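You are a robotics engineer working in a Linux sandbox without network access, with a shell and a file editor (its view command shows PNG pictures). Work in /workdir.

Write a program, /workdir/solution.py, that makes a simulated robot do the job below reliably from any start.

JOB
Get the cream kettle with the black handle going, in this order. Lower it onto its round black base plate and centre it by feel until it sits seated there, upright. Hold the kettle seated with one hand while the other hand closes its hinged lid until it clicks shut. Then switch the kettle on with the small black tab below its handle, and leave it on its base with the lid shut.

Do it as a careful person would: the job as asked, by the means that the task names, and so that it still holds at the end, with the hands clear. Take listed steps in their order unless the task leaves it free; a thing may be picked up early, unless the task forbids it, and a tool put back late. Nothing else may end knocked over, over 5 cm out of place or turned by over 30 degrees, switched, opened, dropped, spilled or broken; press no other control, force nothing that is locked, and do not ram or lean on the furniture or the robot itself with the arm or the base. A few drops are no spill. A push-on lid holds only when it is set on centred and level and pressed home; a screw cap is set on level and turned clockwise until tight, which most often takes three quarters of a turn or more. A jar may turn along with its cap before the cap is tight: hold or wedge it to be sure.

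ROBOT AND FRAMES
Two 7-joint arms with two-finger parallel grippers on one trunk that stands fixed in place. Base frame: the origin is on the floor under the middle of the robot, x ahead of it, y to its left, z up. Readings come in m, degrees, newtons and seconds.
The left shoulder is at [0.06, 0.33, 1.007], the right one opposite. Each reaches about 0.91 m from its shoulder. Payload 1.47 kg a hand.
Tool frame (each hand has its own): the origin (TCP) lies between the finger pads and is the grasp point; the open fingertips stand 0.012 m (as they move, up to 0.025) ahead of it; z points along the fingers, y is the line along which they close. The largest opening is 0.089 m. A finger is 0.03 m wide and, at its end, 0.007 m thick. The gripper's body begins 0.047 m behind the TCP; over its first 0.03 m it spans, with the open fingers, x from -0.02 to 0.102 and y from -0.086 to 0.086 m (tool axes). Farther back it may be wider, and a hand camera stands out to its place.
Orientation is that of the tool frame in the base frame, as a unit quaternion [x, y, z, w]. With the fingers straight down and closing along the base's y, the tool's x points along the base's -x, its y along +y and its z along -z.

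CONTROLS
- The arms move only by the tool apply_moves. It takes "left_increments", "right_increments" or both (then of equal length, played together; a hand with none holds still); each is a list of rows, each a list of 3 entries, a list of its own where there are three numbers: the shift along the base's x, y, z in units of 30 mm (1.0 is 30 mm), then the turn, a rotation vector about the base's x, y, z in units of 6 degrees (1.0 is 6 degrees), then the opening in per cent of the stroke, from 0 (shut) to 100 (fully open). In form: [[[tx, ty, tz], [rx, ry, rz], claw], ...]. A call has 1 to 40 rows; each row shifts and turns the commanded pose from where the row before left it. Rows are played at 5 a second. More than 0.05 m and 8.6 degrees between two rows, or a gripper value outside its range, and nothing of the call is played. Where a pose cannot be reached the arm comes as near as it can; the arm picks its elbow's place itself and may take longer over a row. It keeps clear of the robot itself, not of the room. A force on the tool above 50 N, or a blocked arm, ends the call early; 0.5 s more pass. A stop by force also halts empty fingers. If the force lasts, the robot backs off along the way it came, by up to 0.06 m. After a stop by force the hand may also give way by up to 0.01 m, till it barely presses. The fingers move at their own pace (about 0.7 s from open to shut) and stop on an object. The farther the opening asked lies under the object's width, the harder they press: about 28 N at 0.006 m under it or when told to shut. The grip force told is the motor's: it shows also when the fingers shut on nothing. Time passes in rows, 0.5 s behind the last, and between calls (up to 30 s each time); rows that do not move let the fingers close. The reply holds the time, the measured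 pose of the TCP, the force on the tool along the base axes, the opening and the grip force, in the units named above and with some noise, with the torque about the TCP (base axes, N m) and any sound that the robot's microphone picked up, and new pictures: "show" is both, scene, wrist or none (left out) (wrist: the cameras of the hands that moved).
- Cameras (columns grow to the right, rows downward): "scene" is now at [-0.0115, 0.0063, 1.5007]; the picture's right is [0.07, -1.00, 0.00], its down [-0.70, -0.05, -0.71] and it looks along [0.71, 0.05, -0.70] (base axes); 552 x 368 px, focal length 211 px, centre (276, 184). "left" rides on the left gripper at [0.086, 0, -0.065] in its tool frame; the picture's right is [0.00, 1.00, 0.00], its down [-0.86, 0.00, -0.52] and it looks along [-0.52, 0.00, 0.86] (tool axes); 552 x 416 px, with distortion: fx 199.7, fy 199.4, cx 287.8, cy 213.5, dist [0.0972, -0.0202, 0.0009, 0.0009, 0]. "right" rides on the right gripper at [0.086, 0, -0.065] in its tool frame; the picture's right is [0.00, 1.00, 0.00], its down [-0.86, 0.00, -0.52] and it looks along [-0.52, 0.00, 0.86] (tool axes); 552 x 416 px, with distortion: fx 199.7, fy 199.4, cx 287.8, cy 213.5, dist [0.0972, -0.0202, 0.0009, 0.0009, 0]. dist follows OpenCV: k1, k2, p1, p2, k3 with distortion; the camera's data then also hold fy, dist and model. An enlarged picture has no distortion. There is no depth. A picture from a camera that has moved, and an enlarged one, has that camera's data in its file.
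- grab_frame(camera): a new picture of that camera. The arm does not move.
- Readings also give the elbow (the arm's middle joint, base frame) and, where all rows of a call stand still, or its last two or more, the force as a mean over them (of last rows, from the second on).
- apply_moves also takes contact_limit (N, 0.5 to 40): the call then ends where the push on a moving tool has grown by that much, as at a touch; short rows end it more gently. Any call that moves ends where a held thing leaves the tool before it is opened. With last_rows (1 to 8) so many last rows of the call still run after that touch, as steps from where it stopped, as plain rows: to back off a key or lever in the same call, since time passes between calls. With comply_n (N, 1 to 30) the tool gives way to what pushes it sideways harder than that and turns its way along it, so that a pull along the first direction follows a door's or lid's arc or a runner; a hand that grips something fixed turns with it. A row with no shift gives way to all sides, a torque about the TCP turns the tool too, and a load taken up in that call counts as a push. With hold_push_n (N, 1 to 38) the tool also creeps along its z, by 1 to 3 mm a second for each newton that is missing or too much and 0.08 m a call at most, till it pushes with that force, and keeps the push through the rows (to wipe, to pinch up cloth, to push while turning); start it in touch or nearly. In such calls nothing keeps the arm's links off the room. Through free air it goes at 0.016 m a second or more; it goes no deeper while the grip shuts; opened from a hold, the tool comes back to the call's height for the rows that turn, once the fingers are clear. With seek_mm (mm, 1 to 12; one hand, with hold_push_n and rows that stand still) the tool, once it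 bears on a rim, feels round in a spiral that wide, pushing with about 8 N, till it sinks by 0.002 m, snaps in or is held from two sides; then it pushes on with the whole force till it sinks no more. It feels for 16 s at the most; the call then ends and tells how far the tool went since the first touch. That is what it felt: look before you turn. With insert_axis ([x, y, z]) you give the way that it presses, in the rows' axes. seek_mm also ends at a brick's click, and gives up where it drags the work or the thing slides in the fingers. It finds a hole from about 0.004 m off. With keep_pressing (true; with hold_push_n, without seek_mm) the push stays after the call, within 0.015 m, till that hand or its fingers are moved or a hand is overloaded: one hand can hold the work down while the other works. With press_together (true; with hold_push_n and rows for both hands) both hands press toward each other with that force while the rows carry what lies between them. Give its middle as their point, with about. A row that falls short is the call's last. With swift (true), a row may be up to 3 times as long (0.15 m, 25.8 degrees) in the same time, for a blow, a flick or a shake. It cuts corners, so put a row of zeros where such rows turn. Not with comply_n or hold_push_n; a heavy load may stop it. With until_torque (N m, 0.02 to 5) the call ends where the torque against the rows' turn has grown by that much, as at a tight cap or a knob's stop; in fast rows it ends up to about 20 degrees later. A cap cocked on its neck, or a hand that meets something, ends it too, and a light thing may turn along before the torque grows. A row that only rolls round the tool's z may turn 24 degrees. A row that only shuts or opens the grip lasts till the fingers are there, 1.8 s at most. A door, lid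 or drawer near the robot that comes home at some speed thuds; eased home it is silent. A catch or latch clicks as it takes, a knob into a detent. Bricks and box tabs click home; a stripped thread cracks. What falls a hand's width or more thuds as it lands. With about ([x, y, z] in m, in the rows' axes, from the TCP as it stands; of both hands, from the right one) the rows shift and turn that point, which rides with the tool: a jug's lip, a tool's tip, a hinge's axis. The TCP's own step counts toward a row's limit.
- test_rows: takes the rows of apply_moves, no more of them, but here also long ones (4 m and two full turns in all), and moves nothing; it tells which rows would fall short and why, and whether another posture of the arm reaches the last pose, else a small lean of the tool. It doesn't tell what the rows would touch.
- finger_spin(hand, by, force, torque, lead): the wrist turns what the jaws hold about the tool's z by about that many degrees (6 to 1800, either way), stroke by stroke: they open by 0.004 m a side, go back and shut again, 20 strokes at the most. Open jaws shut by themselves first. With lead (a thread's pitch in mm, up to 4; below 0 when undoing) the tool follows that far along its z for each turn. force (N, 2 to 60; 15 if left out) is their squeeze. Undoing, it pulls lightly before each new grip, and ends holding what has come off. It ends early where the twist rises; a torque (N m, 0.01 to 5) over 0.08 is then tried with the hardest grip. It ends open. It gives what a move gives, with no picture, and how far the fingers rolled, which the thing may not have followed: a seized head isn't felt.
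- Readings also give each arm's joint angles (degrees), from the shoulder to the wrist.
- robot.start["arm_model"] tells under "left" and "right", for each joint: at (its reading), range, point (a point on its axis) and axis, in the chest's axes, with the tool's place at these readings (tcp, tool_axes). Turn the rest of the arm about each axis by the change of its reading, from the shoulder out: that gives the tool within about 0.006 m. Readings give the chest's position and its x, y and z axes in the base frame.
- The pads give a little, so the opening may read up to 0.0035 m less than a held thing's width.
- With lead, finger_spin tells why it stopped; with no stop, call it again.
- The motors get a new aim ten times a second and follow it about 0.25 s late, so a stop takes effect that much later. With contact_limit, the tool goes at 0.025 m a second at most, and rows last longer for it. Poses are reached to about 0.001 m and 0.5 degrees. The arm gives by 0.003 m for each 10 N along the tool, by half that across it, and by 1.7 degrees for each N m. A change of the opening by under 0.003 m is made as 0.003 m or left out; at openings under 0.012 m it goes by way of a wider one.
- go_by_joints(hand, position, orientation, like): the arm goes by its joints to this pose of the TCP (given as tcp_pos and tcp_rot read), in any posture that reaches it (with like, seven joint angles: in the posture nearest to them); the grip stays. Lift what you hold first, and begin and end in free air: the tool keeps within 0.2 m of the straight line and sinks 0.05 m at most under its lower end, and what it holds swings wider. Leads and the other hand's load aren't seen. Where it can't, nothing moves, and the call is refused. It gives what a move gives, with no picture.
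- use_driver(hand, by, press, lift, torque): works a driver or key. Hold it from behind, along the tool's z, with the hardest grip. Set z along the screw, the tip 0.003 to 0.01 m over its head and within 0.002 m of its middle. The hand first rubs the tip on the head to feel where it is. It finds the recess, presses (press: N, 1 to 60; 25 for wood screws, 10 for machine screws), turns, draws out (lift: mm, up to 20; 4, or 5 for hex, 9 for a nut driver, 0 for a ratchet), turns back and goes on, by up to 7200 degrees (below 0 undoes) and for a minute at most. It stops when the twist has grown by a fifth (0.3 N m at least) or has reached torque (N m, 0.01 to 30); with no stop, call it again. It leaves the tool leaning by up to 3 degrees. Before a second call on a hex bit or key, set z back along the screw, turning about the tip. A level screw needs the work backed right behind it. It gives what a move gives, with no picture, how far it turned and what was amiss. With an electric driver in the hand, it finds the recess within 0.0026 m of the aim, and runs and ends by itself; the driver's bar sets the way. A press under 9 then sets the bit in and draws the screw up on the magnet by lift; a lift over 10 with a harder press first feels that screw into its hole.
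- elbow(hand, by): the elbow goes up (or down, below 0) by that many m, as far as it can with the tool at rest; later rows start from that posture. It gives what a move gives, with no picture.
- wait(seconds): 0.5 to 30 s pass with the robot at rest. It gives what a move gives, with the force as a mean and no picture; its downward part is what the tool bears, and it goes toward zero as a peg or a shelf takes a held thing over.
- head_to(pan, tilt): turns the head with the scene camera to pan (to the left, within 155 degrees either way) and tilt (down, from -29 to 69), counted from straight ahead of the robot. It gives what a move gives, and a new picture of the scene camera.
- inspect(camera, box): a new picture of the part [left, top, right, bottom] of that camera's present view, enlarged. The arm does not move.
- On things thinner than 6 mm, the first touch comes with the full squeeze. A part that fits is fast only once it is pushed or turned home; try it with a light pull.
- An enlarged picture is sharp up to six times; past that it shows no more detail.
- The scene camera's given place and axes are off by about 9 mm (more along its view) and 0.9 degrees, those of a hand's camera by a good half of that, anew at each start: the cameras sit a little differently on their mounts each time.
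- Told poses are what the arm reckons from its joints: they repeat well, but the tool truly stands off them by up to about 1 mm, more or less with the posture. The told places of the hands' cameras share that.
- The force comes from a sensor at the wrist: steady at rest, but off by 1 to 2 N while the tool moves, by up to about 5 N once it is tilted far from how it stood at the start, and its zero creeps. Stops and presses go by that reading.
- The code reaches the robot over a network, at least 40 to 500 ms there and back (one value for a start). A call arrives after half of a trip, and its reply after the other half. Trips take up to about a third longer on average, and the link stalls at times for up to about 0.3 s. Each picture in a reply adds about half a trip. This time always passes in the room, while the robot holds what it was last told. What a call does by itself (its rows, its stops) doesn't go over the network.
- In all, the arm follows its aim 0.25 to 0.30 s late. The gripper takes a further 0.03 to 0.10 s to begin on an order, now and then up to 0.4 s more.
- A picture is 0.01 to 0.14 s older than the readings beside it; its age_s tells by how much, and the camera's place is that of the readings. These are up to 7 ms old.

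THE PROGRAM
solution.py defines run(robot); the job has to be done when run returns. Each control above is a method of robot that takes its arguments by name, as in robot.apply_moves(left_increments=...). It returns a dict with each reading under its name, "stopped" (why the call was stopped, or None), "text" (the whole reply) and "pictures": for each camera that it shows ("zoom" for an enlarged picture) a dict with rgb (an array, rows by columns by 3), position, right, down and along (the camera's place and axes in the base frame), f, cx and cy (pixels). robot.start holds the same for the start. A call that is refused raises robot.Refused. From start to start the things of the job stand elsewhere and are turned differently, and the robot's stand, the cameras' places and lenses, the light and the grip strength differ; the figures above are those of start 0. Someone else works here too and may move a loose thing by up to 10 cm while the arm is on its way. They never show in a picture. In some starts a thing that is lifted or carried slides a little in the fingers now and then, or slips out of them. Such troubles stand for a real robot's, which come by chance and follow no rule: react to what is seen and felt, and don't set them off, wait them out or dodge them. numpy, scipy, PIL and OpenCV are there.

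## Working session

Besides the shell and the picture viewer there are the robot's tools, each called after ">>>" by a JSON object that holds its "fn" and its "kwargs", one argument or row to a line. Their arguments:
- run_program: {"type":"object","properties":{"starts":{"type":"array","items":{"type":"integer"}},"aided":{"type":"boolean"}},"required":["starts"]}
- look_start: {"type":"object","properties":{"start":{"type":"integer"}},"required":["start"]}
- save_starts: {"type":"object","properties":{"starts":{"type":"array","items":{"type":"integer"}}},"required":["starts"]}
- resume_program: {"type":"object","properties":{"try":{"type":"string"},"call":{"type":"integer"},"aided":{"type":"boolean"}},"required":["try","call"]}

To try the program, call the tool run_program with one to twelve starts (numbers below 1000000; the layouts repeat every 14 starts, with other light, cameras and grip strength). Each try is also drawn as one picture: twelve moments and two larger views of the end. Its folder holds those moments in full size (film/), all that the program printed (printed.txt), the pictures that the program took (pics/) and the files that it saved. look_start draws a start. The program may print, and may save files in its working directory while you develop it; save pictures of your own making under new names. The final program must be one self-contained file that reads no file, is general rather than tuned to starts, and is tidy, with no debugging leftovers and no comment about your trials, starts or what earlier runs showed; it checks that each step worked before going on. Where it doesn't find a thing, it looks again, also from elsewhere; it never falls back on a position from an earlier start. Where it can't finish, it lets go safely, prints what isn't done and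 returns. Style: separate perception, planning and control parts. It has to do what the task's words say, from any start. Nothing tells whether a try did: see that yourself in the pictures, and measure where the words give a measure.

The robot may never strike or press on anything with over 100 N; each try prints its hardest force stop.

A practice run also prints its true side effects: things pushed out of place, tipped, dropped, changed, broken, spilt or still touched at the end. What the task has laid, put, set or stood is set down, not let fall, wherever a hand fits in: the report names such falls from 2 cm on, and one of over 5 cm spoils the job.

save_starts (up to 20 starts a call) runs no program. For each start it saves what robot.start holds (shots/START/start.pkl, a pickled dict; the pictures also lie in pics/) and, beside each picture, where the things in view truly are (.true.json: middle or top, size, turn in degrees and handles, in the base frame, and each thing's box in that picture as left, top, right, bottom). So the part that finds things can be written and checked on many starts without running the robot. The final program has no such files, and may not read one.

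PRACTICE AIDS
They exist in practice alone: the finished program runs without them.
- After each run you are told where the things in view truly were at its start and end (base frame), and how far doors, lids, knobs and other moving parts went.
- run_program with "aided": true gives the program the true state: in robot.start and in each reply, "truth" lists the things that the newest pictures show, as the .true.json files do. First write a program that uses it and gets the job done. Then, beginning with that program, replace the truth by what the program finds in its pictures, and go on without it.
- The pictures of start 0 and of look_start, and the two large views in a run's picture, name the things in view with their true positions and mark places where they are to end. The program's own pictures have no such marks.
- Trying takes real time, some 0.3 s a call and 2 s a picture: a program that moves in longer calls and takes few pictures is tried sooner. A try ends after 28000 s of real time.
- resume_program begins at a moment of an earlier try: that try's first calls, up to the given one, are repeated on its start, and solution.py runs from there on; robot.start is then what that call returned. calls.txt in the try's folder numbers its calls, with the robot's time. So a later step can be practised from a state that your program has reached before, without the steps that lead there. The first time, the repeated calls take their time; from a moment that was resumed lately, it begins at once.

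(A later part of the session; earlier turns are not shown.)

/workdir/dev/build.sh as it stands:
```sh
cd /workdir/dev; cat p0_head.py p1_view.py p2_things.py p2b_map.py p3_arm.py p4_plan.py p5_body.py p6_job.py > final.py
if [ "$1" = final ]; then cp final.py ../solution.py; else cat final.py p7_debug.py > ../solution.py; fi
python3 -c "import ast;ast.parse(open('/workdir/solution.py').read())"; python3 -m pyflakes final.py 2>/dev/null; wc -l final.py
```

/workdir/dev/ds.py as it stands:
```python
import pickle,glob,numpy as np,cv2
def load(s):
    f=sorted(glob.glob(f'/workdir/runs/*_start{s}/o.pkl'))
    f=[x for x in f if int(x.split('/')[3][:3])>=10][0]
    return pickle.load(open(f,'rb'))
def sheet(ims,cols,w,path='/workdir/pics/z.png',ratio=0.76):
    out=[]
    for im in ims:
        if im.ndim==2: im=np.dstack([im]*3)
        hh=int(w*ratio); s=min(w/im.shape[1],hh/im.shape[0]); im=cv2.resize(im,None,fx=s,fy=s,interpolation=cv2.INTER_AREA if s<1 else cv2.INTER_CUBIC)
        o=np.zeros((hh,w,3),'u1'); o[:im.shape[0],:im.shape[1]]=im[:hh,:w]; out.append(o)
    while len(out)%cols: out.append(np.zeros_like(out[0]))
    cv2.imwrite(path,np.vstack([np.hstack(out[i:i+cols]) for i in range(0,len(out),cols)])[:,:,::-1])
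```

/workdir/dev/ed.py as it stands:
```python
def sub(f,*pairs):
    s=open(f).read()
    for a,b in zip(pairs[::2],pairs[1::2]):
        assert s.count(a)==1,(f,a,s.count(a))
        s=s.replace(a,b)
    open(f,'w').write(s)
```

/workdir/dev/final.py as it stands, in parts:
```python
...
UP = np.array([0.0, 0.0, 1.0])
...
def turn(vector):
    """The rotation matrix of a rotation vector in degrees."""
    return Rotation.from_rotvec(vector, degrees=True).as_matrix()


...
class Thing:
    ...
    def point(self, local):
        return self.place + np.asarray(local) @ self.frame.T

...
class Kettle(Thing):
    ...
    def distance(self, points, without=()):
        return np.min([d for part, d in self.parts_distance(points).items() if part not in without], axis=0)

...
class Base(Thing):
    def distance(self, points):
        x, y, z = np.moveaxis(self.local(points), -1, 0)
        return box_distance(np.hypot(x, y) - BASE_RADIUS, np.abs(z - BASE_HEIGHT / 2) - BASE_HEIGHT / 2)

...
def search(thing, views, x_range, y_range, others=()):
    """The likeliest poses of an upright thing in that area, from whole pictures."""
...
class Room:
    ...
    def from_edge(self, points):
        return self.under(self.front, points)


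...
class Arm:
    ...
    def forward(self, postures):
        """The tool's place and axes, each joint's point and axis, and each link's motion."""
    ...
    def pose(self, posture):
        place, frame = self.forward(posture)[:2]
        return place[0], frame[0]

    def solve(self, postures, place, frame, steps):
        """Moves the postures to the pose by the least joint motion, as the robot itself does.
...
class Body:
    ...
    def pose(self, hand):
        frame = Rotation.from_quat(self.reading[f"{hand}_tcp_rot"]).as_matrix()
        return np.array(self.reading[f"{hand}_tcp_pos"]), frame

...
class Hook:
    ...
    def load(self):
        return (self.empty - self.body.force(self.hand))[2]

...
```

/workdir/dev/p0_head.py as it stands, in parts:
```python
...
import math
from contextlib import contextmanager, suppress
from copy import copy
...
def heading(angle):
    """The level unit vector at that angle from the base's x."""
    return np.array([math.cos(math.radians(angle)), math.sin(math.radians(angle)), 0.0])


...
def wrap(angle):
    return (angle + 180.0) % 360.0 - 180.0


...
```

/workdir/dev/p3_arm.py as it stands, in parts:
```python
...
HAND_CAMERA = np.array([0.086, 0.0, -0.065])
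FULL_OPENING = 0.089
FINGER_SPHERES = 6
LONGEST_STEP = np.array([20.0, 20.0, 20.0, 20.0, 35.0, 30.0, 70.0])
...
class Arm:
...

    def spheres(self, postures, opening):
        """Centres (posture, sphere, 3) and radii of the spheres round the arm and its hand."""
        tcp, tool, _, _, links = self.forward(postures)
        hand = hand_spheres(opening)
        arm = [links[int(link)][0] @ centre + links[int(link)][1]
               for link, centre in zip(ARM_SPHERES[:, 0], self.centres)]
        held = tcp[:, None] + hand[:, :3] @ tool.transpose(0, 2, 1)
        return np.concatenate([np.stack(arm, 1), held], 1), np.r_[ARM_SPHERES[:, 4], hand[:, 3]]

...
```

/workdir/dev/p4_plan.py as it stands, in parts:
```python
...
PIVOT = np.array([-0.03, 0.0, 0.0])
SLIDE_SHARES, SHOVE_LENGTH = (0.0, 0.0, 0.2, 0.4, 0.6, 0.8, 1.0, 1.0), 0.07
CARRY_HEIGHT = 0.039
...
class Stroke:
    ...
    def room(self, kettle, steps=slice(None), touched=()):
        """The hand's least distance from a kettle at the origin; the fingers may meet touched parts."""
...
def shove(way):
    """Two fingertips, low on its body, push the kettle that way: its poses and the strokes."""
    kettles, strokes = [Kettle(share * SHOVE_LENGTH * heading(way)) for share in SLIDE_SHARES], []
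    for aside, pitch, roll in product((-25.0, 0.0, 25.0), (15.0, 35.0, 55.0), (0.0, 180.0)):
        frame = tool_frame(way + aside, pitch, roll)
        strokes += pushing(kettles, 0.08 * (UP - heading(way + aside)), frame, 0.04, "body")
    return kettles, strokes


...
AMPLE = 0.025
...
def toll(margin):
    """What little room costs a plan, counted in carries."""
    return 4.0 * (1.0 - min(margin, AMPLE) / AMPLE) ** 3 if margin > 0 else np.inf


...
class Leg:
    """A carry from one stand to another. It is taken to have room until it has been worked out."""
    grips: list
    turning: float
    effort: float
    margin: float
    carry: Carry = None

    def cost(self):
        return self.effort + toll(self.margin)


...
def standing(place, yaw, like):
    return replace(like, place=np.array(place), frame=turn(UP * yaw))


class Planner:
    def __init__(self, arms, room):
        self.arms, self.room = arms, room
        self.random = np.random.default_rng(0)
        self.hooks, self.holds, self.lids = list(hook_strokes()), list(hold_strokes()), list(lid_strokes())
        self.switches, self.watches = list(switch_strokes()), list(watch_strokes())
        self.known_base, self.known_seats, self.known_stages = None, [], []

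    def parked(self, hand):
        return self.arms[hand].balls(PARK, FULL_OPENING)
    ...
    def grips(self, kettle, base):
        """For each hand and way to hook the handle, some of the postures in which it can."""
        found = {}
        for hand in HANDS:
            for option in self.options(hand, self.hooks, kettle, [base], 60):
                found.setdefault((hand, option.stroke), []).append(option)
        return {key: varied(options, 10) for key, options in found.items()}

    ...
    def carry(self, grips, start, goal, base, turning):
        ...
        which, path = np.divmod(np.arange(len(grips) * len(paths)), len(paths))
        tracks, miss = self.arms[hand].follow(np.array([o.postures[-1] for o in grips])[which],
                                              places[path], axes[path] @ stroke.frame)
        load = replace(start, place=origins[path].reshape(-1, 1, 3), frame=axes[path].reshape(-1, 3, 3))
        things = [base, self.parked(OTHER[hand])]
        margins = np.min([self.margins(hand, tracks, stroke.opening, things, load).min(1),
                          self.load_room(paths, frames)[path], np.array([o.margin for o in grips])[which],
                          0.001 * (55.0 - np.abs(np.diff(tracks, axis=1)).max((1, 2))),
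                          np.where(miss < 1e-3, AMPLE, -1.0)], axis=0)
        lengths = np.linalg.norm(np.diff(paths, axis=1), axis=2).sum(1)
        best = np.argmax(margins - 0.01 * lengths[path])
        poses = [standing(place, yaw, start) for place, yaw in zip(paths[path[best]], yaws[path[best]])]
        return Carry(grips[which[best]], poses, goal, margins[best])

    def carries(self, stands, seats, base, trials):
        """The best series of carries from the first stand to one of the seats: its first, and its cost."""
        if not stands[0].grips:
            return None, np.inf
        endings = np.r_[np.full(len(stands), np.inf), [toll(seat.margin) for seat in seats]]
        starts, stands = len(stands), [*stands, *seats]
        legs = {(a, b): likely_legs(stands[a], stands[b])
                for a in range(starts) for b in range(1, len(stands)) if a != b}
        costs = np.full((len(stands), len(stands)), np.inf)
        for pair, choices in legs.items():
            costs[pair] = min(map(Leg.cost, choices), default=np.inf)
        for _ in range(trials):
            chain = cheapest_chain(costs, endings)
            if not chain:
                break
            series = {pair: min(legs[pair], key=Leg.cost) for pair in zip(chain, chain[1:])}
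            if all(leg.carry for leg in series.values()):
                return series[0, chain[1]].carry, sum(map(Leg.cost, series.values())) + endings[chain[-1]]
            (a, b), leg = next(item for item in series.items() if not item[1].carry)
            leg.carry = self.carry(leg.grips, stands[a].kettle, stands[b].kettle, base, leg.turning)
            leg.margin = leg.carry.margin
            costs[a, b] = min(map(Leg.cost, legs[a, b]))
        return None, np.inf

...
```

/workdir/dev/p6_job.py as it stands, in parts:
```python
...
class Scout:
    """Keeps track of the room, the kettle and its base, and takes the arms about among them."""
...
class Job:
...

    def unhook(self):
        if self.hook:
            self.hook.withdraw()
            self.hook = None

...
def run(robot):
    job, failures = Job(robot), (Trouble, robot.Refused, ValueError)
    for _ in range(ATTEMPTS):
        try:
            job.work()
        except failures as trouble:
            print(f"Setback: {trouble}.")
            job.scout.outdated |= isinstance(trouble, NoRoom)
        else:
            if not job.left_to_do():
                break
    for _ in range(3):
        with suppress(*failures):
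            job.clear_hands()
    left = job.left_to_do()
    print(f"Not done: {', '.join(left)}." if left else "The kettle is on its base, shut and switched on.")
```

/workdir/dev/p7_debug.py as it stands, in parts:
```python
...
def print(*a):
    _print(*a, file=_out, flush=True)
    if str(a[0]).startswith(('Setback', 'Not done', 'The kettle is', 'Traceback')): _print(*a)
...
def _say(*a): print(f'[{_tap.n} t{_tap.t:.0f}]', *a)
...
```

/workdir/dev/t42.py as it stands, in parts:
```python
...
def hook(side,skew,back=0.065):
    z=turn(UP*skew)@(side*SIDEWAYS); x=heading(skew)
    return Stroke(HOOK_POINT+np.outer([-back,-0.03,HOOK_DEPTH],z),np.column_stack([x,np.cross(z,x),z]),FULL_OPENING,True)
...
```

```bash
cd /workdir/dev; cat lg.sh; grep -n -B6 -A1 'carry TROUBLE' ../runs/025_start14/log.txt | cut -c1-170 | head -30; grep 'next_carry\|lift F\|enter F\|carry F' ../runs/025_start14/log.txt | cut -c1-170 | head -30
```

```text
# usage: lg.sh RUN START [width]
grep -v "^         [lr] " /workdir/runs/$1_start$2/log.txt | grep -v " go .* off [0-3] $" | cut -c1-${3:-220}
31-         r [ 593.1  -11.6 1009.3] aim 1012.9 F [ -0.4  -0.3 -13.7]
32-         r [ 640.1  -10.7 1008.6] aim 1012.9 F [ -0.2  -0.2 -13.9]
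33-         r [ 687.3   -9.1 1008. ] aim 1012.9 F [ -0.2  -0.2 -13.8]
34-         r [ 734.2   -6.9 1007.6] aim 1012.9 F [ -0.   -0.1 -13.8]
35-         r [ 781.9   -5.6 1006.1] aim 1012.9 F [  0.   -0.1 -14. ]
36-         r [829.1  -3.6 993.8] aim 1012.9 F [  0.   -0.  -12.8]
37:[110 t187] carry TROUBLE the arm fell short with the kettle
38-Setback: the arm fell short with the kettle.
--
70-         r [ 591.4  -11.6 1009.9] aim 1013.1 F [ -0.2   0.3 -14.3]
71-         r [ 638.3   -9.9 1009.5] aim 1013.1 F [ -0.1   0.4 -14.4]
72-         r [ 686.5   -8.4 1008. ] aim 1013.1 F [ -0.4   0.1 -14.5]
73-         r [ 733.2   -6.8 1008. ] aim 1013.1 F [ -0.3   0.5 -14.7]
74-         r [ 780.6   -5.7 1006.9] aim 1013.1 F [ -0.2   0.4 -14.2]
75-         r [827.2  -2.8 993.7] aim 1013.1 F [ -0.    0.5 -13.2]
76:[210 t369] carry TROUBLE the arm fell short with the kettle
77-Setback: the arm fell short with the kettle.
--
107-         r [ 592.5  -11.9 1009.7] aim 1013.6 F [ -0.2   0.4 -14.6]
108-         r [ 639.5   -9.8 1010. ] aim 1013.6 F [ -0.3   0.5 -14.8]
109-         r [ 686.9   -8.4 1008.5] aim 1013.6 F [ -0.4   0.5 -14.6]
110-         r [ 733.9   -6.9 1007.5] aim 1013.6 F [ -0.4   0.5 -14.4]
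111-         r [ 781.1   -5.1 1007.2] aim 1013.6 F [ -0.3   0.4 -14.8]
112-         r [828.6  -2.6 993.7] aim 1013.6 F [  0.2   0.6 -13.2]
113:[311 t553] carry TROUBLE the arm fell short with the kettle
114-Setback: the arm fell short with the kettle.
--
145-         r [ 592.6   -9.6 1009.9] aim 1012.9 F [ -0.4   1.  -14.2]
146-         r [ 639.8   -8.4 1008.8] aim 1012.9 F [ -0.2   0.9 -14.5]
147-         r [ 687.2   -7.  1007.7] aim 1012.9 F [ -0.2   0.8 -14.3]
[72 t121] next_carry right lifts True m 22 -> [870.6  90.3 875. ] -112 
[96 t151] enter F [0. 0. 0.] T [0.06, 0.0, 0.08] q [  66.   32.    0.  106.  -76.  103. -131.] gap 0.6 
[102 t163] lift F [ -0.2  -0.  -14.3] T [-0.86, 0.46, 0.07] q [  66.   28.    0.  106.  -77.  104. -132.] gap 3.9 
[173 t291] next_carry right lifts True m 22 -> [869.3  89.6 877.9] -112 
[196 t333] enter F [0. 0. 0.] T [-0.02, -0.09, -0.03] q [  66.   32.    1.  105.  -76.  103. -131.] gap 0.5 
[202 t345] lift F [ -0.4  -0.2 -13.9] T [-0.93, 0.4, 0.04] q [  66.   28.    1.  105.  -77.  104. -132.] gap 3.6 
[275 t475] next_carry right lifts True m 22 -> [870.1  89.8 877.3] -112 
[297 t518] enter F [0. 0. 0.] T [-0.06, -0.11, 0.02] q [  64.   33.    2.  104.  -76.  104. -131.] gap 1.0 
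[303 t529] lift F [  0.    0.  -13.9] T [-0.95, 0.38, -0.01] q [  64.   28.    2.  105.  -77.  106. -132.] gap 3.2 
[375 t660] next_carry right lifts True m 22 -> [869.2  89.6 877.3] -112 
[397 t700] enter F [0. 0. 0.] T [-0.06, -0.12, -0.08] q [  66.   33.   -0.  104.  -75.  104. -131.] gap 0.7 
[403 t712] lift F [  0.2  -0.3 -13.6] T [-0.91, 0.43, -0.07] q [  67.   29.   -0.  104.  -76.  105. -132.] gap 4.0 
[477 t846] next_carry right lifts True m 22 -> [870.1  89.7 877. ] -112 
[498 t887] enter F [0. 0. 0.] T [-0.01, -0.06, -0.07] q [  68.   34.   -2.  102.  -73.  104. -132.] gap 0.5 
[504 t899] lift F [ -0.2   0.3 -14. ] T [-0.88, 0.47, -0.08] q [  68.   30.   -2.  102.  -74.  106. -133.] gap 4.0 
[575 t1027] next_carry right lifts True m 22 -> [868.9  89.1 877.6] -112 
[597 t1064] enter F [0. 0. 0.] T [-0.02, -0.08, -0.03] q [  66.   35.    0.  100.  -73.  106. -132.] gap 0.4 
[603 t1076] lift F [  0.    0.4 -14.1] T [-0.9, 0.46, -0.07] q [  66.   31.    0.  100.  -74.  108. -133.] gap 3.8 
[675 t1205] next_carry right lifts True m 22 -> [869.7  89.8 877.3] -112 
[696 t1245] enter F [0. 0. 0.] T [-0.08, -0.13, -0.01] q [  67.   36.   -1.   98.  -72.  107. -133.] gap 0.8 
[702 t1257] lift F [  0.   -0.2 -14.2] T [-0.92, 0.45, 0.0] q [  68.   32.   -2.   99.  -73.  108. -133.] gap 3.7 
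[774 t1385] next_carry left lifts True m 22 -> [869.5  89.4 877.2] -144 
[798 t1427] enter F [0. 0. 0.] T [-0.07, -0.07, -0.2] q [ 83.  -1. -49. 150. 162.  61.  98.] gap 0.6 
[804 t1439] lift F [ -0.1  -0.  -13.8] T [-0.88, 0.55, -0.22] q [ 81. -10. -47. 148. 160.  52.  92.] gap 3.8 
[813 t1463] carry F [  0.2  -0.3 -13.6] T [-0.81, 0.62, -0.2] q [ 45.  53. -46.  82. 145.  66. 146.] gap 6.1 
[824 t1475] carry F [  0.2  -0.2 -13.7] T [-0.87, 0.59, -0.22] q [ 45.  54. -46.  81. 145.  64. 146.] gap 6.0 
```

```bash
cd /workdir/dev; sed -n '108,112p' ../runs/025_start14/calls.txt | cut -c1-200; cat > t60.py <<'E'
exec(open('dl.py').read())
import re,glob
arms=pickle.load(open('/tmp/room0.pkl','rb'))[3]
def torques(arm,q):
    tcp,tool,pts,ax,_=arm.forward(q); out=[]
    com=tcp[0]-0.075*tool[0][:,0]
    return np.einsum('ij,ij->i',np.cross(com-pts[0],-14*UP),ax[0]), np.linalg.norm((tcp[0]-arm.shoulder)[:2]), np.linalg.norm(pts[0][5]-arm.shoulder)
rows=[]
for f in sorted(glob.glob('/workdir/runs/02[2-5]_start*/log.txt')):
    hand=None
    for l in open(f):
        m=re.search(r'next_carry (\w+)',l)
        if m: hand=m[1]
        m=re.search(r'\] (carry|lift) F \[(.*?)\].* q \[(.*?)\] gap (\S+)',l)
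        if m and float(m[2].split()[2])<-10:
            q=np.array(m[3].split(),float); t,r,w=torques(arms[hand],q); rows.append((float(m[4]),f[14:26],hand,q,t,r,w))
print(len(rows),'max |torque| per joint',np.max([np.abs(r[4]) for r in rows],0),'reach',max(r[5] for r in rows))
for r in sorted(rows,key=lambda r:-r[0])[:8]: print(r[0],r[1],r[2],r[3],r[4].round(1),round(r[5],3),round(r[6],3))
print('failing way')
arm=arms['right']; q=np.array([66,28,0,106,-77,104,-132.]); p0,f0=arm.pose(q)
for k in np.linspace(0,1,25)[1:]:
    p=p0+k*(np.array([0.829,-0.0036,1.006])-p0); f=turn(UP*20*k*7/8)@f0
    q=arm.solve(q,p,f,8)[0][0]
    if k>0.7: print(p,q.round(),*[np.round(x,2) for x in torques(arm,q)])
print(arm.low,arm.high)
E
python3 t60.py; grep -B8 'no free way' ../runs/025_start25/log.txt | cut -c1-160 | head -12
```

```text
108 181.0 s apply_moves
109 184.0 s apply_moves
110 187.0 s apply_moves
111 188.2 s wait
112 190.8 s apply_moves
128 max |torque| per joint [ 0.   11.21  4.77  8.25  3.58  3.46  1.05] reach 0.8159818162416901
7.3 024_start109 left [ 23.  35.   1.  92. 146.  42. 113.] [ 0.  11.2 -0.   8.3  0.1 -3.1  1. ] 0.775 0.535
7.1 024_start109 left [ 23.  35.   1.  92. 148.  41. 112.] [ 0.  11.2  0.   8.2  0.2 -3.1  1. ] 0.775 0.535
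6.7 024_start103 left [   6.   47.   34.   83. -155.   45.   43.] [ 0.  10.7 -2.2  7.   1.9 -2.5  1. ] 0.811 0.562
6.4 025_start25/ left [ -3.  42.  35.  88. 142.  31.  97.] [ 0.  10.1 -3.3  7.6  0.7 -3.4  1. ] 0.778 0.548
6.1 024_start103 left [   7.   47.   34.   82. -154.   45.   42.] [ 0.  10.8 -2.2  7.1  1.9 -2.5  1. ] 0.814 0.565
6.1 025_start14/ left [ 45.  53. -46.  82. 145.  66. 146.] [ 0.  10.6  4.2  6.9 -1.9 -1.8  1. ] 0.805 0.565
6.1 025_start19/ left [  10.   45.   29.   82. -154.   43.   46.] [ 0.  10.9 -1.7  7.3  1.8 -2.6  1. ] 0.813 0.565
6.0 025_start14/ left [ 45.  54. -46.  81. 145.  64. 146.] [ 0.  10.6  4.3  6.9 -1.8 -1.7  1. ] 0.809 0.568
failing way
[ 0.73 -0.01  1.01] [  48.   47.   -8.   77.  -95.   74. -142.] [ 0.   10.62  2.68  7.4   2.16 -2.   -1.05] 0.74 0.58
[ 0.74 -0.01  1.01] [  47.   48.   -8.   74.  -96.   72. -143.] [ 0.   10.84  2.69  7.53  2.11 -1.96 -1.05] 0.75 0.59
[ 0.76 -0.01  1.01] [  45.   51.   -8.   70.  -96.   70. -144.] [ 0.   11.06  2.69  7.66  2.05 -1.91 -1.05] 0.77 0.59
[ 0.77 -0.01  1.01] [  44.   53.   -8.   67.  -97.   68. -146.] [ 0.   11.29  2.67  7.78  1.99 -1.85 -1.05] 0.78 0.6
[ 0.78 -0.01  1.01] [  43.   55.   -8.   63.  -97.   66. -147.] [ 0.   11.52  2.64  7.9   1.93 -1.78 -1.05] 0.79 0.61
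[ 0.8  -0.    1.01] [  41.   58.   -8.   58.  -97.   65. -149.] [ 0.   11.75  2.58  8.03  1.88 -1.69 -1.05] 0.81 0.62
[ 0.81 -0.    1.01] [  40.   61.   -7.   53.  -97.   63. -151.] [ 0.   11.98  2.49  8.15  1.82 -1.58 -1.05] 0.82 0.63
[ 0.83 -0.    1.01] [  38.   65.   -7.   46.  -96.   61. -153.] [ 0.   12.22  2.37  8.27  1.77 -1.44 -1.05] 0.84 0.64
[-175. -116. -175.   -3. -175.  -95. -175.] [175. 118. 175. 181. 175. 178. 175.]
         l [387.7 130.7 970. ] aim 968.5 F [-1.9 -0.3  1.3]
[170 t289] set_down F [0.4 0.2 1. ] T [0.1, 0.0, -0.14] q [  50.   39.    9.   92.  -46.  132. -113.] gap 0.0 
         l [388.4  69.6 968.7] aim 968.9 F [-1.  -0.5 -0.1]
[172 t294] withdraw F [0.3 0.2 0.7] T [0.05, 0.01, -0.17] q [  55.   50.    8.   74.  -47.  139. -117.] gap 0.4 
[175 t295] see_kettle  K [477.2 119.6 859.4] yaw -177.7 tilt 0.1 B [802.9  38.6 858.9] sup K60/0.76 
[175 t295] next_carry left lifts True m 19 -> [802.9  38.6 871.9] -136 
[175 t295] go right [   0.  -35.    0.   75.    0.  110. -135.] off 1 
[175 t295] go right [   0.  -35.    0.   75.    0.  110. -135.] off 1 
Setback: the left arm has no free way.
```

```bash
cd /workdir/dev; cat final.py > ../solution.py; cat >> ../solution.py <<'E'

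def run(robot):
    np.set_printoptions(precision=1, suppress=True, linewidth=200)
    def show(r): print(1000*np.array(r['right_tcp_pos']), r['right_joint angles'], r['right_ft_force'], r['stopped'])
    show(robot.start)
    for i in range(7):
        show(robot.apply_moves(right_increments=[[[0.005/0.03,0,0],[0,0,0.04],100]]*2+[[[0,0,0],[0,0,0],100]]*5))
    show(robot.wait(seconds=5))
    for i in range(3):
        show(robot.apply_moves(right_increments=[[[-0.005/0.03,0,0],[0,0,0],100]]*4+[[[0,0,0],[0,0,0],100]]*5))
E
```

```text
(no output)
```

>>> {"fn": "resume_program", "kwargs": {
  "try": "runs/025_start14",
  "call": 109
}}

```text
start 14: the program ran to its end; ended at 212 s after 11 calls; force stops 0; side effects: kettle is still touched; picture: runs/026_start14/film.png
truly, at the start (base frame, m): kettle middle [0.492, 0.107, 0.958], turned 172.0 degrees; kettle base top [0.869, 0.089, 0.877], turned -95.0 degrees; kettle lid middle [0.47, 0.109, 1.116], turned to 82.0 degrees (shut 0.0, open 82.0); kettle switch middle [0.482, 0.206, 0.882], turned to 0.0 degrees (shut 0.0, open 14.0); microwave power dial middle [0.51, 0.427, 1.054], turned to 180.0 degrees (shut 0.0, open 180.0); microwave timer dial middle [0.51, 0.427, 0.957], turned to 0.0 degrees (shut 0.0, open 300.0)
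truly, at the end (base frame, m): kettle middle [0.8, 0.053, 0.993], turned -114.0 degrees; kettle base top [0.862, 0.084, 0.877], turned -97.0 degrees; kettle lid middle [0.79, 0.031, 1.151], turned to 81.9 degrees (shut 0.0, open 82.0); kettle switch middle [0.702, 0.073, 0.917], turned to 0.0 degrees (shut 0.0, open 14.0); kettle base middle [0.862, 0.084, 0.871], turned -97.0 degrees; coffee machine middle [0.752, -0.22, 1.007], turned -90.0 degrees; coffee jug middle [0.691, -0.22, 0.966], turned 180.0 degrees; coffee machine lid middle [0.758, -0.219, 1.166], turned to -0.0 degrees (shut 0.0, open 100.0); mug middle [0.85, 0.282, 0.907], turned -90.0 degrees; coffee machine switch middle [0.635, -0.278, 0.878], turned to -7.0 degrees (shut -7.0, open 7.0); microwave power dial middle [0.51, 0.427, 1.054], turned to 180.0 degrees (shut 0.0, open 180.0); tea towel middle [0.478, -0.271, 0.863], its own corners [[0.402, -0.381, 0.861], [0.409, -0.382, 0.863], [0.408, -0.374, 0.864], [0.405, -0.372, 0.866]], 27% lying open
truly, parts that move: kettle lid turns from 0 (shut) to 82 (open) degrees: 82 at the start, 81.8 to 82 on the way, 81.9 at the end; kettle switch turns from 0 (shut) to 14 (open) degrees: 0 at the start, 0 to 0 on the way, 0 at the end; microwave power dial turns from 0 (shut) to 180 (open) degrees: 180 at the start, 180 to 180 on the way, 180 at the end; microwave timer dial turns from 0 (shut) to 300 (open) degrees: 0 at the start, 0 to 0 on the way, 0 at the end; coffee machine lid turns from 0 (shut) to 100 (open) degrees: -0 at the start, -0 to -0 on the way, -0 at the end; coffee machine switch turns from -7 (shut) to 7 (open) degrees: -7 at the start, -7 to -7 on the way, -7 at the end
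[ 781.7   -5.5 1006. ] [43.0, 52.7, -8.3, 66.6, -98.4, 64.2, -144.5] [0.0, -0.2, -14.1] None
[ 791.3   -6.2 1005.2] [42.1, 54.1, -8.3, 64.2, -98.5, 62.9, -145.2] [-0.3, -0.2, -13.9] None
[ 801.7   -5.9 1005.8] [41.1, 55.9, -8.2, 61.1, -98.3, 61.5, -146.3] [-0.2, -0.2, -13.9] None
[ 811.3   -5.9 1003.6] [40.2, 57.9, -8.3, 58.0, -98.4, 60.4, -147.5] [-0.1, 0.1, -14.0] None
[822.4  -6.2 994. ] [39.1, 60.9, -8.1, 54.1, -98.1, 58.9, -148.9] [0.0, -0.3, -13.3] None
[831.6  -5.7 993.7] [37.9, 63.0, -7.7, 50.4, -97.6, 57.5, -150.6] [-0.3, 0.1, -12.9] None
[841.9  -5.9 990. ] [36.8, 66.3, -7.4, 45.2, -97.2, 56.5, -152.5] [0.2, 0.2, -11.9] None
[851.7  -6.1 987.5] [35.6, 69.8, -7.0, 39.7, -96.6, 55.2, -154.4] [-1.0, 0.0, -11.9] None
[851.7  -6.  987.5] [35.6, 69.8, -7.0, 39.7, -96.6, 55.2, -154.4] [-1.1, 0.0, -11.8] None
[831.6  -5.8 991.3] [38.2, 62.5, -8.5, 51.6, -98.2, 56.6, -149.0] [1.1, 0.6, -13.1] None
[ 811.5   -5.9 1005.5] [40.5, 56.2, -9.5, 60.6, -99.5, 57.8, -145.5] [-0.2, -0.1, -14.2] None
[ 791.6   -6.1 1005.1] [42.6, 52.0, -10.1, 67.8, -100.5, 59.2, -142.5] [-0.1, -0.2, -14.0] None
```

```bash
cd /workdir/dev; cat > t61.py <<'E'
exec(open('dl.py').read())
import re,glob
arms=pickle.load(open('/tmp/room0.pkl','rb'))[3]
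def levers(arm,q):
    tcp,tool,pts,ax,_=arm.forward(q)
    P=np.array([pts[0][3],pts[0][5],tcp[0]])-arm.shoulder
    return np.cross(P,-UP)@ax[0][1], np.linalg.norm(P[:,:2],axis=1)
W=[(50,40,25),(30,30,25),(70,30,22)]
rows=[]
for f in sorted(glob.glob('/workdir/runs/02[0-5]_start*/log.txt')):
    hand=None
    for l in open(f):
        m=re.search(r'next_carry (\w+)',l)
        if m: hand=m[1]
        m=re.search(r'\] (carry|lift) F \[(.*?)\].* q \[(.*?)\] gap (\S+)',l)
        if m and float(m[2].split()[2])<-10:
            q=np.array(m[3].split(),float); a,b=levers(arms[hand],q); rows.append((np.array(W)@a,np.array(W)@b,m[4],f[14:26],q))
for r in sorted(rows,key=lambda r:-r[0][0])[:10]: print(*r)
for q in ([43.0, 52.7, -8.3, 66.6, -98.4, 64.2, -144.5],[41.1, 55.9, -8.2, 61.1, -98.3, 61.5, -146.3],[40.2, 57.9, -8.3, 58.0, -98.4, 60.4, -147.5],[39.1, 60.9, -8.1, 54.1, -98.1, 58.9, -148.9]):
    a,b=levers(arms['right'],np.array(q)); print('edge',np.array(W)@a,np.array(W)@b)
E
python3 t61.py
```

```text
[53.1  42.31 50.22] [54.   43.2  51.01] 3.1 025_start25/ [ 69.  47.  -0.  76. -97.  79.  30.]
[53.02 42.82 50.19] [55.2  44.67 51.98] 5.9 025_start19/ [  11.   46.   29.   81. -152.   44.   44.]
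[52.9  42.1  50.04] [53.89 43.09 50.91] 3.2 023_start25/ [ 70.  47.  -1.  76. -96.  80.  30.]
[52.59 42.49 49.75] [54.86 44.42 51.62] 6.1 025_start19/ [  10.   45.   29.   82. -154.   43.   46.]
[52.22 41.76 49.87] [54.08 43.15 51.33] 3.5 023_start39/ [  46.   52.   36.   78. -119.   97.   26.]
[52.22 41.76 49.87] [54.08 43.15 51.33] 3.9 024_start109 [  47.   52.   36.   78. -119.   97.   26.]
[52.07 41.99 49.46] [55.14 44.6  51.99] 6.1 024_start103 [   7.   47.   34.   82. -154.   45.   42.]
[51.84 41.78 49.27] [54.98 44.46 51.86] 6.7 024_start103 [   6.   47.   34.   83. -155.   45.   43.]
[51.54 41.4  49.49] [55.96 45.07 53.09] 6.0 025_start14/ [ 45.  54. -46.  81. 145.  64. 146.]
[51.46 41.31 49.01] [53.22 42.64 50.39] 4.9 025_start23/ [  21.   48.   33.   83. -119.   89. -145.]
edge [55.92 44.64 52.97] [57.07 45.76 53.97]
edge [57.3  45.76 54.32] [58.31 46.75 55.2 ]
edge [58.01 46.33 55.01] [58.96 47.26 55.84]
edge [58.89 47.03 55.89] [59.75 47.88 56.65]
```

```bash
cd /workdir/dev; python3 - <<'E'
from ed import sub
sub('p3_arm.py','''FULL_OPENING = 0.089
''','''# Weights that stand for the arm at its elbow and wrist, and for the hand with the kettle on it.
LOADED_WEIGHTS, SHOULDER_MOMENT = np.array([50.0, 40.0, 25.0]), 57.0
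FULL_OPENING = 0.089
''','''    def spheres(self, postures, opening):''','''    def spare_moment(self, postures):
        """The moment that the shoulder has to spare while the kettle hangs on the hand."""
        tcp, _, points, axes, _ = self.forward(postures.reshape(-1, 7))
        lever = LOADED_WEIGHTS @ (np.stack([points[:, 3], points[:, 5], tcp], 1) - self.shoulder)
        return SHOULDER_MOMENT - np.abs((np.cross(lever, UP) * axes[:, 1]).sum(1)).reshape(postures.shape[:-1])

    def spheres(self, postures, opening):''')
sub('p4_plan.py','''                          np.where(miss < 1e-3, AMPLE, -1.0)], axis=0)''','''                          0.006 * self.arms[hand].spare_moment(tracks[:, :-leaving]).min(1),
                          np.where(miss < 1e-3, AMPLE, -1.0)], axis=0)''',
'''    carry: Carry = None

    def cost(self):
        return self.effort + toll(self.margin)
''','''    carry: Carry = None
''',
'''        self.known_base, self.known_seats, self.known_stages = None, [], []
''','''        self.known_base, self.known_seats, self.known_stages = None, [], []
        self.failures = Counter()
''',
'''    def carries(self, stands, seats, base, trials):''','''    def cost(self, leg):
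        """What a leg costs, counted in carries; a grip that has failed before is dearer."""
        return leg.effort + toll(leg.margin) + self.failures[leg.grips[0].hand, leg.grips[0].stroke]

    def carries(self, stands, seats, base, trials):''',
'0.08 * (UP - heading(way + aside))','0.08 * UP - 0.089 * heading(way + aside)','SHOVE_LENGTH = (0.0, 0.0, 0.2, 0.4, 0.6, 0.8, 1.0, 1.0), 0.07','SHOVE_LENGTH = (0.0, 0.0, 0.2, 0.4, 0.6, 0.8, 1.0, 1.0), 0.075')
s=open('p4_plan.py').read().replace('Leg.cost','self.cost'); open('p4_plan.py','w').write(s)
sub('p0_head.py','from contextlib','from collections import Counter\nfrom contextlib')
sub('p6_job.py','''    def unhook(self):''','''    def note_setback(self, trouble):
        """Lets a setback bear on the next plans."""
        self.scout.outdated |= isinstance(trouble, NoRoom)
        if self.hook:
            self.scout.planner.failures[self.hook.hand, self.hook.option.stroke] += 1

    def unhook(self):''','''            job.scout.outdated |= isinstance(trouble, NoRoom)
''','''            job.note_setback(trouble)
''')
E
cat > m_move.py <<'E'

_sv = Scout.survey
_moved = []
def _survey(self):
    _sv(self)
    if _moved: return
    _moved.append(1); rng = np.random.default_rng(int(1e6*abs(self.kettle.place[1]))); room = self.planner.room
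    for _ in range(2000):
        d = rng.uniform(0.04, 0.1) * heading(rng.uniform(0, 360)); K, B = self.kettle, self.base
        if MOVE == 'K': K = standing(K.place + d, K.yaw + rng.uniform(-20, 20), K)
        else: B = Base(B.place + d)
        pts = K.point([[0, 0, 0], [0.06, 0, 0]])
        if (room.distance(pts + UP*0.05) > 0.1).all() and room.from_edge(K.place[None])[0] > 0.085 and B.distance(K.place) > 0.09 and room.distance((B.place + UP*0.02)[None])[0] > 0.09: break
    else: return
    _say('BELIEF SHIFTED', MOVE, 1000*d, f'{wrap(K.yaw - self.kettle.yaw):.0f}')
    self.kettle, self.base = K, B
Scout.survey = _survey
E
bash build.sh; bash all12.sh | grep -v seats | cut -c1-90
```

```text
1920 final.py
0 hooks {'l1': 25, 'r1': 25}
   carry right 25 172 -> 180 [0.54 0.   0.86] [ 24.   7.   4. 141. 122.  72. 116.] 3 5.5
   carry left 22 180 -> -144 [0.87 0.09 0.87] [ 76.  34. -76. 139. 111. 116. 127.] 3 6.0
1 hooks {'r0': 25}
   swivel right 14 -43 -> -123 [ 0.5  -0.15  0.86] [  18.   66.  -85.   54.  108.  136. -1
   carry right 17 -123 -> 104 [ 0.62 -0.51  0.87] [  2.  62. -23.  55.  55. 153. 120.] 5 1
2 hooks {'l0': 25, 'r0': 25}
   carry left 22 -87 -> -80 [0.68 0.27 0.88] [  39.   23.   32.  124. -111.   89.   53.] 4
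3 hooks {'l1': 25}
   carry left 25 6 -> -40 [0.45 0.   0.86] [ 11.  20.  -0. 124. 104.  80. -55.] 3 9.0
   carry left 22 -40 -> -56 [0.67 0.26 0.88] [ 57.  62.  25.  59. -94. 126.  33.] 4 9.4
4 hooks {'l0': 25, 'r0': 25}
   carry left 22 -84 -> -80 [0.59 0.26 0.87] [ 90.  18. -23. 129. -99.  76.  58.] 4 10.2
5 hooks {'l1': 25, 'r0': 25}
   carry right 25 -29 -> -40 [0.57 0.15 0.86] [  3.  -0.  -0. 151. 118.  75. -65.] 3 7.4
   carry left 22 -40 -> -104 [0.79 0.05 0.88] [ 33.  46.  26.  87. -96. 111.  41.] 3 7.9
6 hooks {'l1': 25, 'r1': 25}
   carry left 22 96 -> 152 [0.73 0.07 0.87] [  -9.  -20.   54.  164. -124.   61. -103.] 4 
7 hooks {'l1': 25, 'l0': 23, 'r1': 25}
   carry left 22 176 -> -136 [0.69 0.2  0.87] [ 17.  20. -50. 133.  66. 120. 113.] 4 5.5
8 hooks {'l1': 21, 'r1': 25}
   carry left 21 108 -> 152 [0.69 0.   0.87] [   1.  -31.   61.  167.  -90.   60. -115.] 4
9 hooks {'l0': 22, 'l1': 4, 'r0': 4}
   carry left 22 -59 -> -80 [0.54 0.21 0.86] [ 69.  32.   6. 107. -80. 103.  50.] 3 6.1
   carry right 22 -80 -> -120 [0.76 0.07 0.87] [  17.   28.   47.  125. -133.   81. -129.]
10 hooks {'l1': 25, 'l0': 25, 'r0': 25}
   carry right 22 -59 -> -104 [0.65 0.15 0.88] [  23.  -16.   34.  163. -150.   59.  -97.]
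11 hooks {'l1': 2, 'r1': 14}
   carry right 15 81 -> 100 [ 0.63 -0.06  0.86] [  39.   65.   59.   84. -136.  115.   27.
   carry left 25 100 -> 140 [ 0.54 -0.12  0.86] [  25.   20.   28.  127. -119.   80. -125.
   carry left 22 140 -> -136 [0.8  0.04 0.88] [ 45.  60. -53.  80. 108. 138. 140.] 4 10.7
12 hooks {'l0': 25, 'r0': 25}
   carry right 22 -80 -> -120 [0.75 0.08 0.87] [  15.   21.   61.  138. -122.   91. -125.]
13 hooks {'l0': 25, 'r0': 24}
   carry right 22 -65 -> -136 [0.75 0.02 0.88] [   9.  -20.   40.  164. -154.   57.  -92.]
```

```bash
cd /workdir/dev; bash build.sh; (echo "MOVE='K'"; cat m_move.py) >> ../solution.py
```

```text
1920 final.py
```

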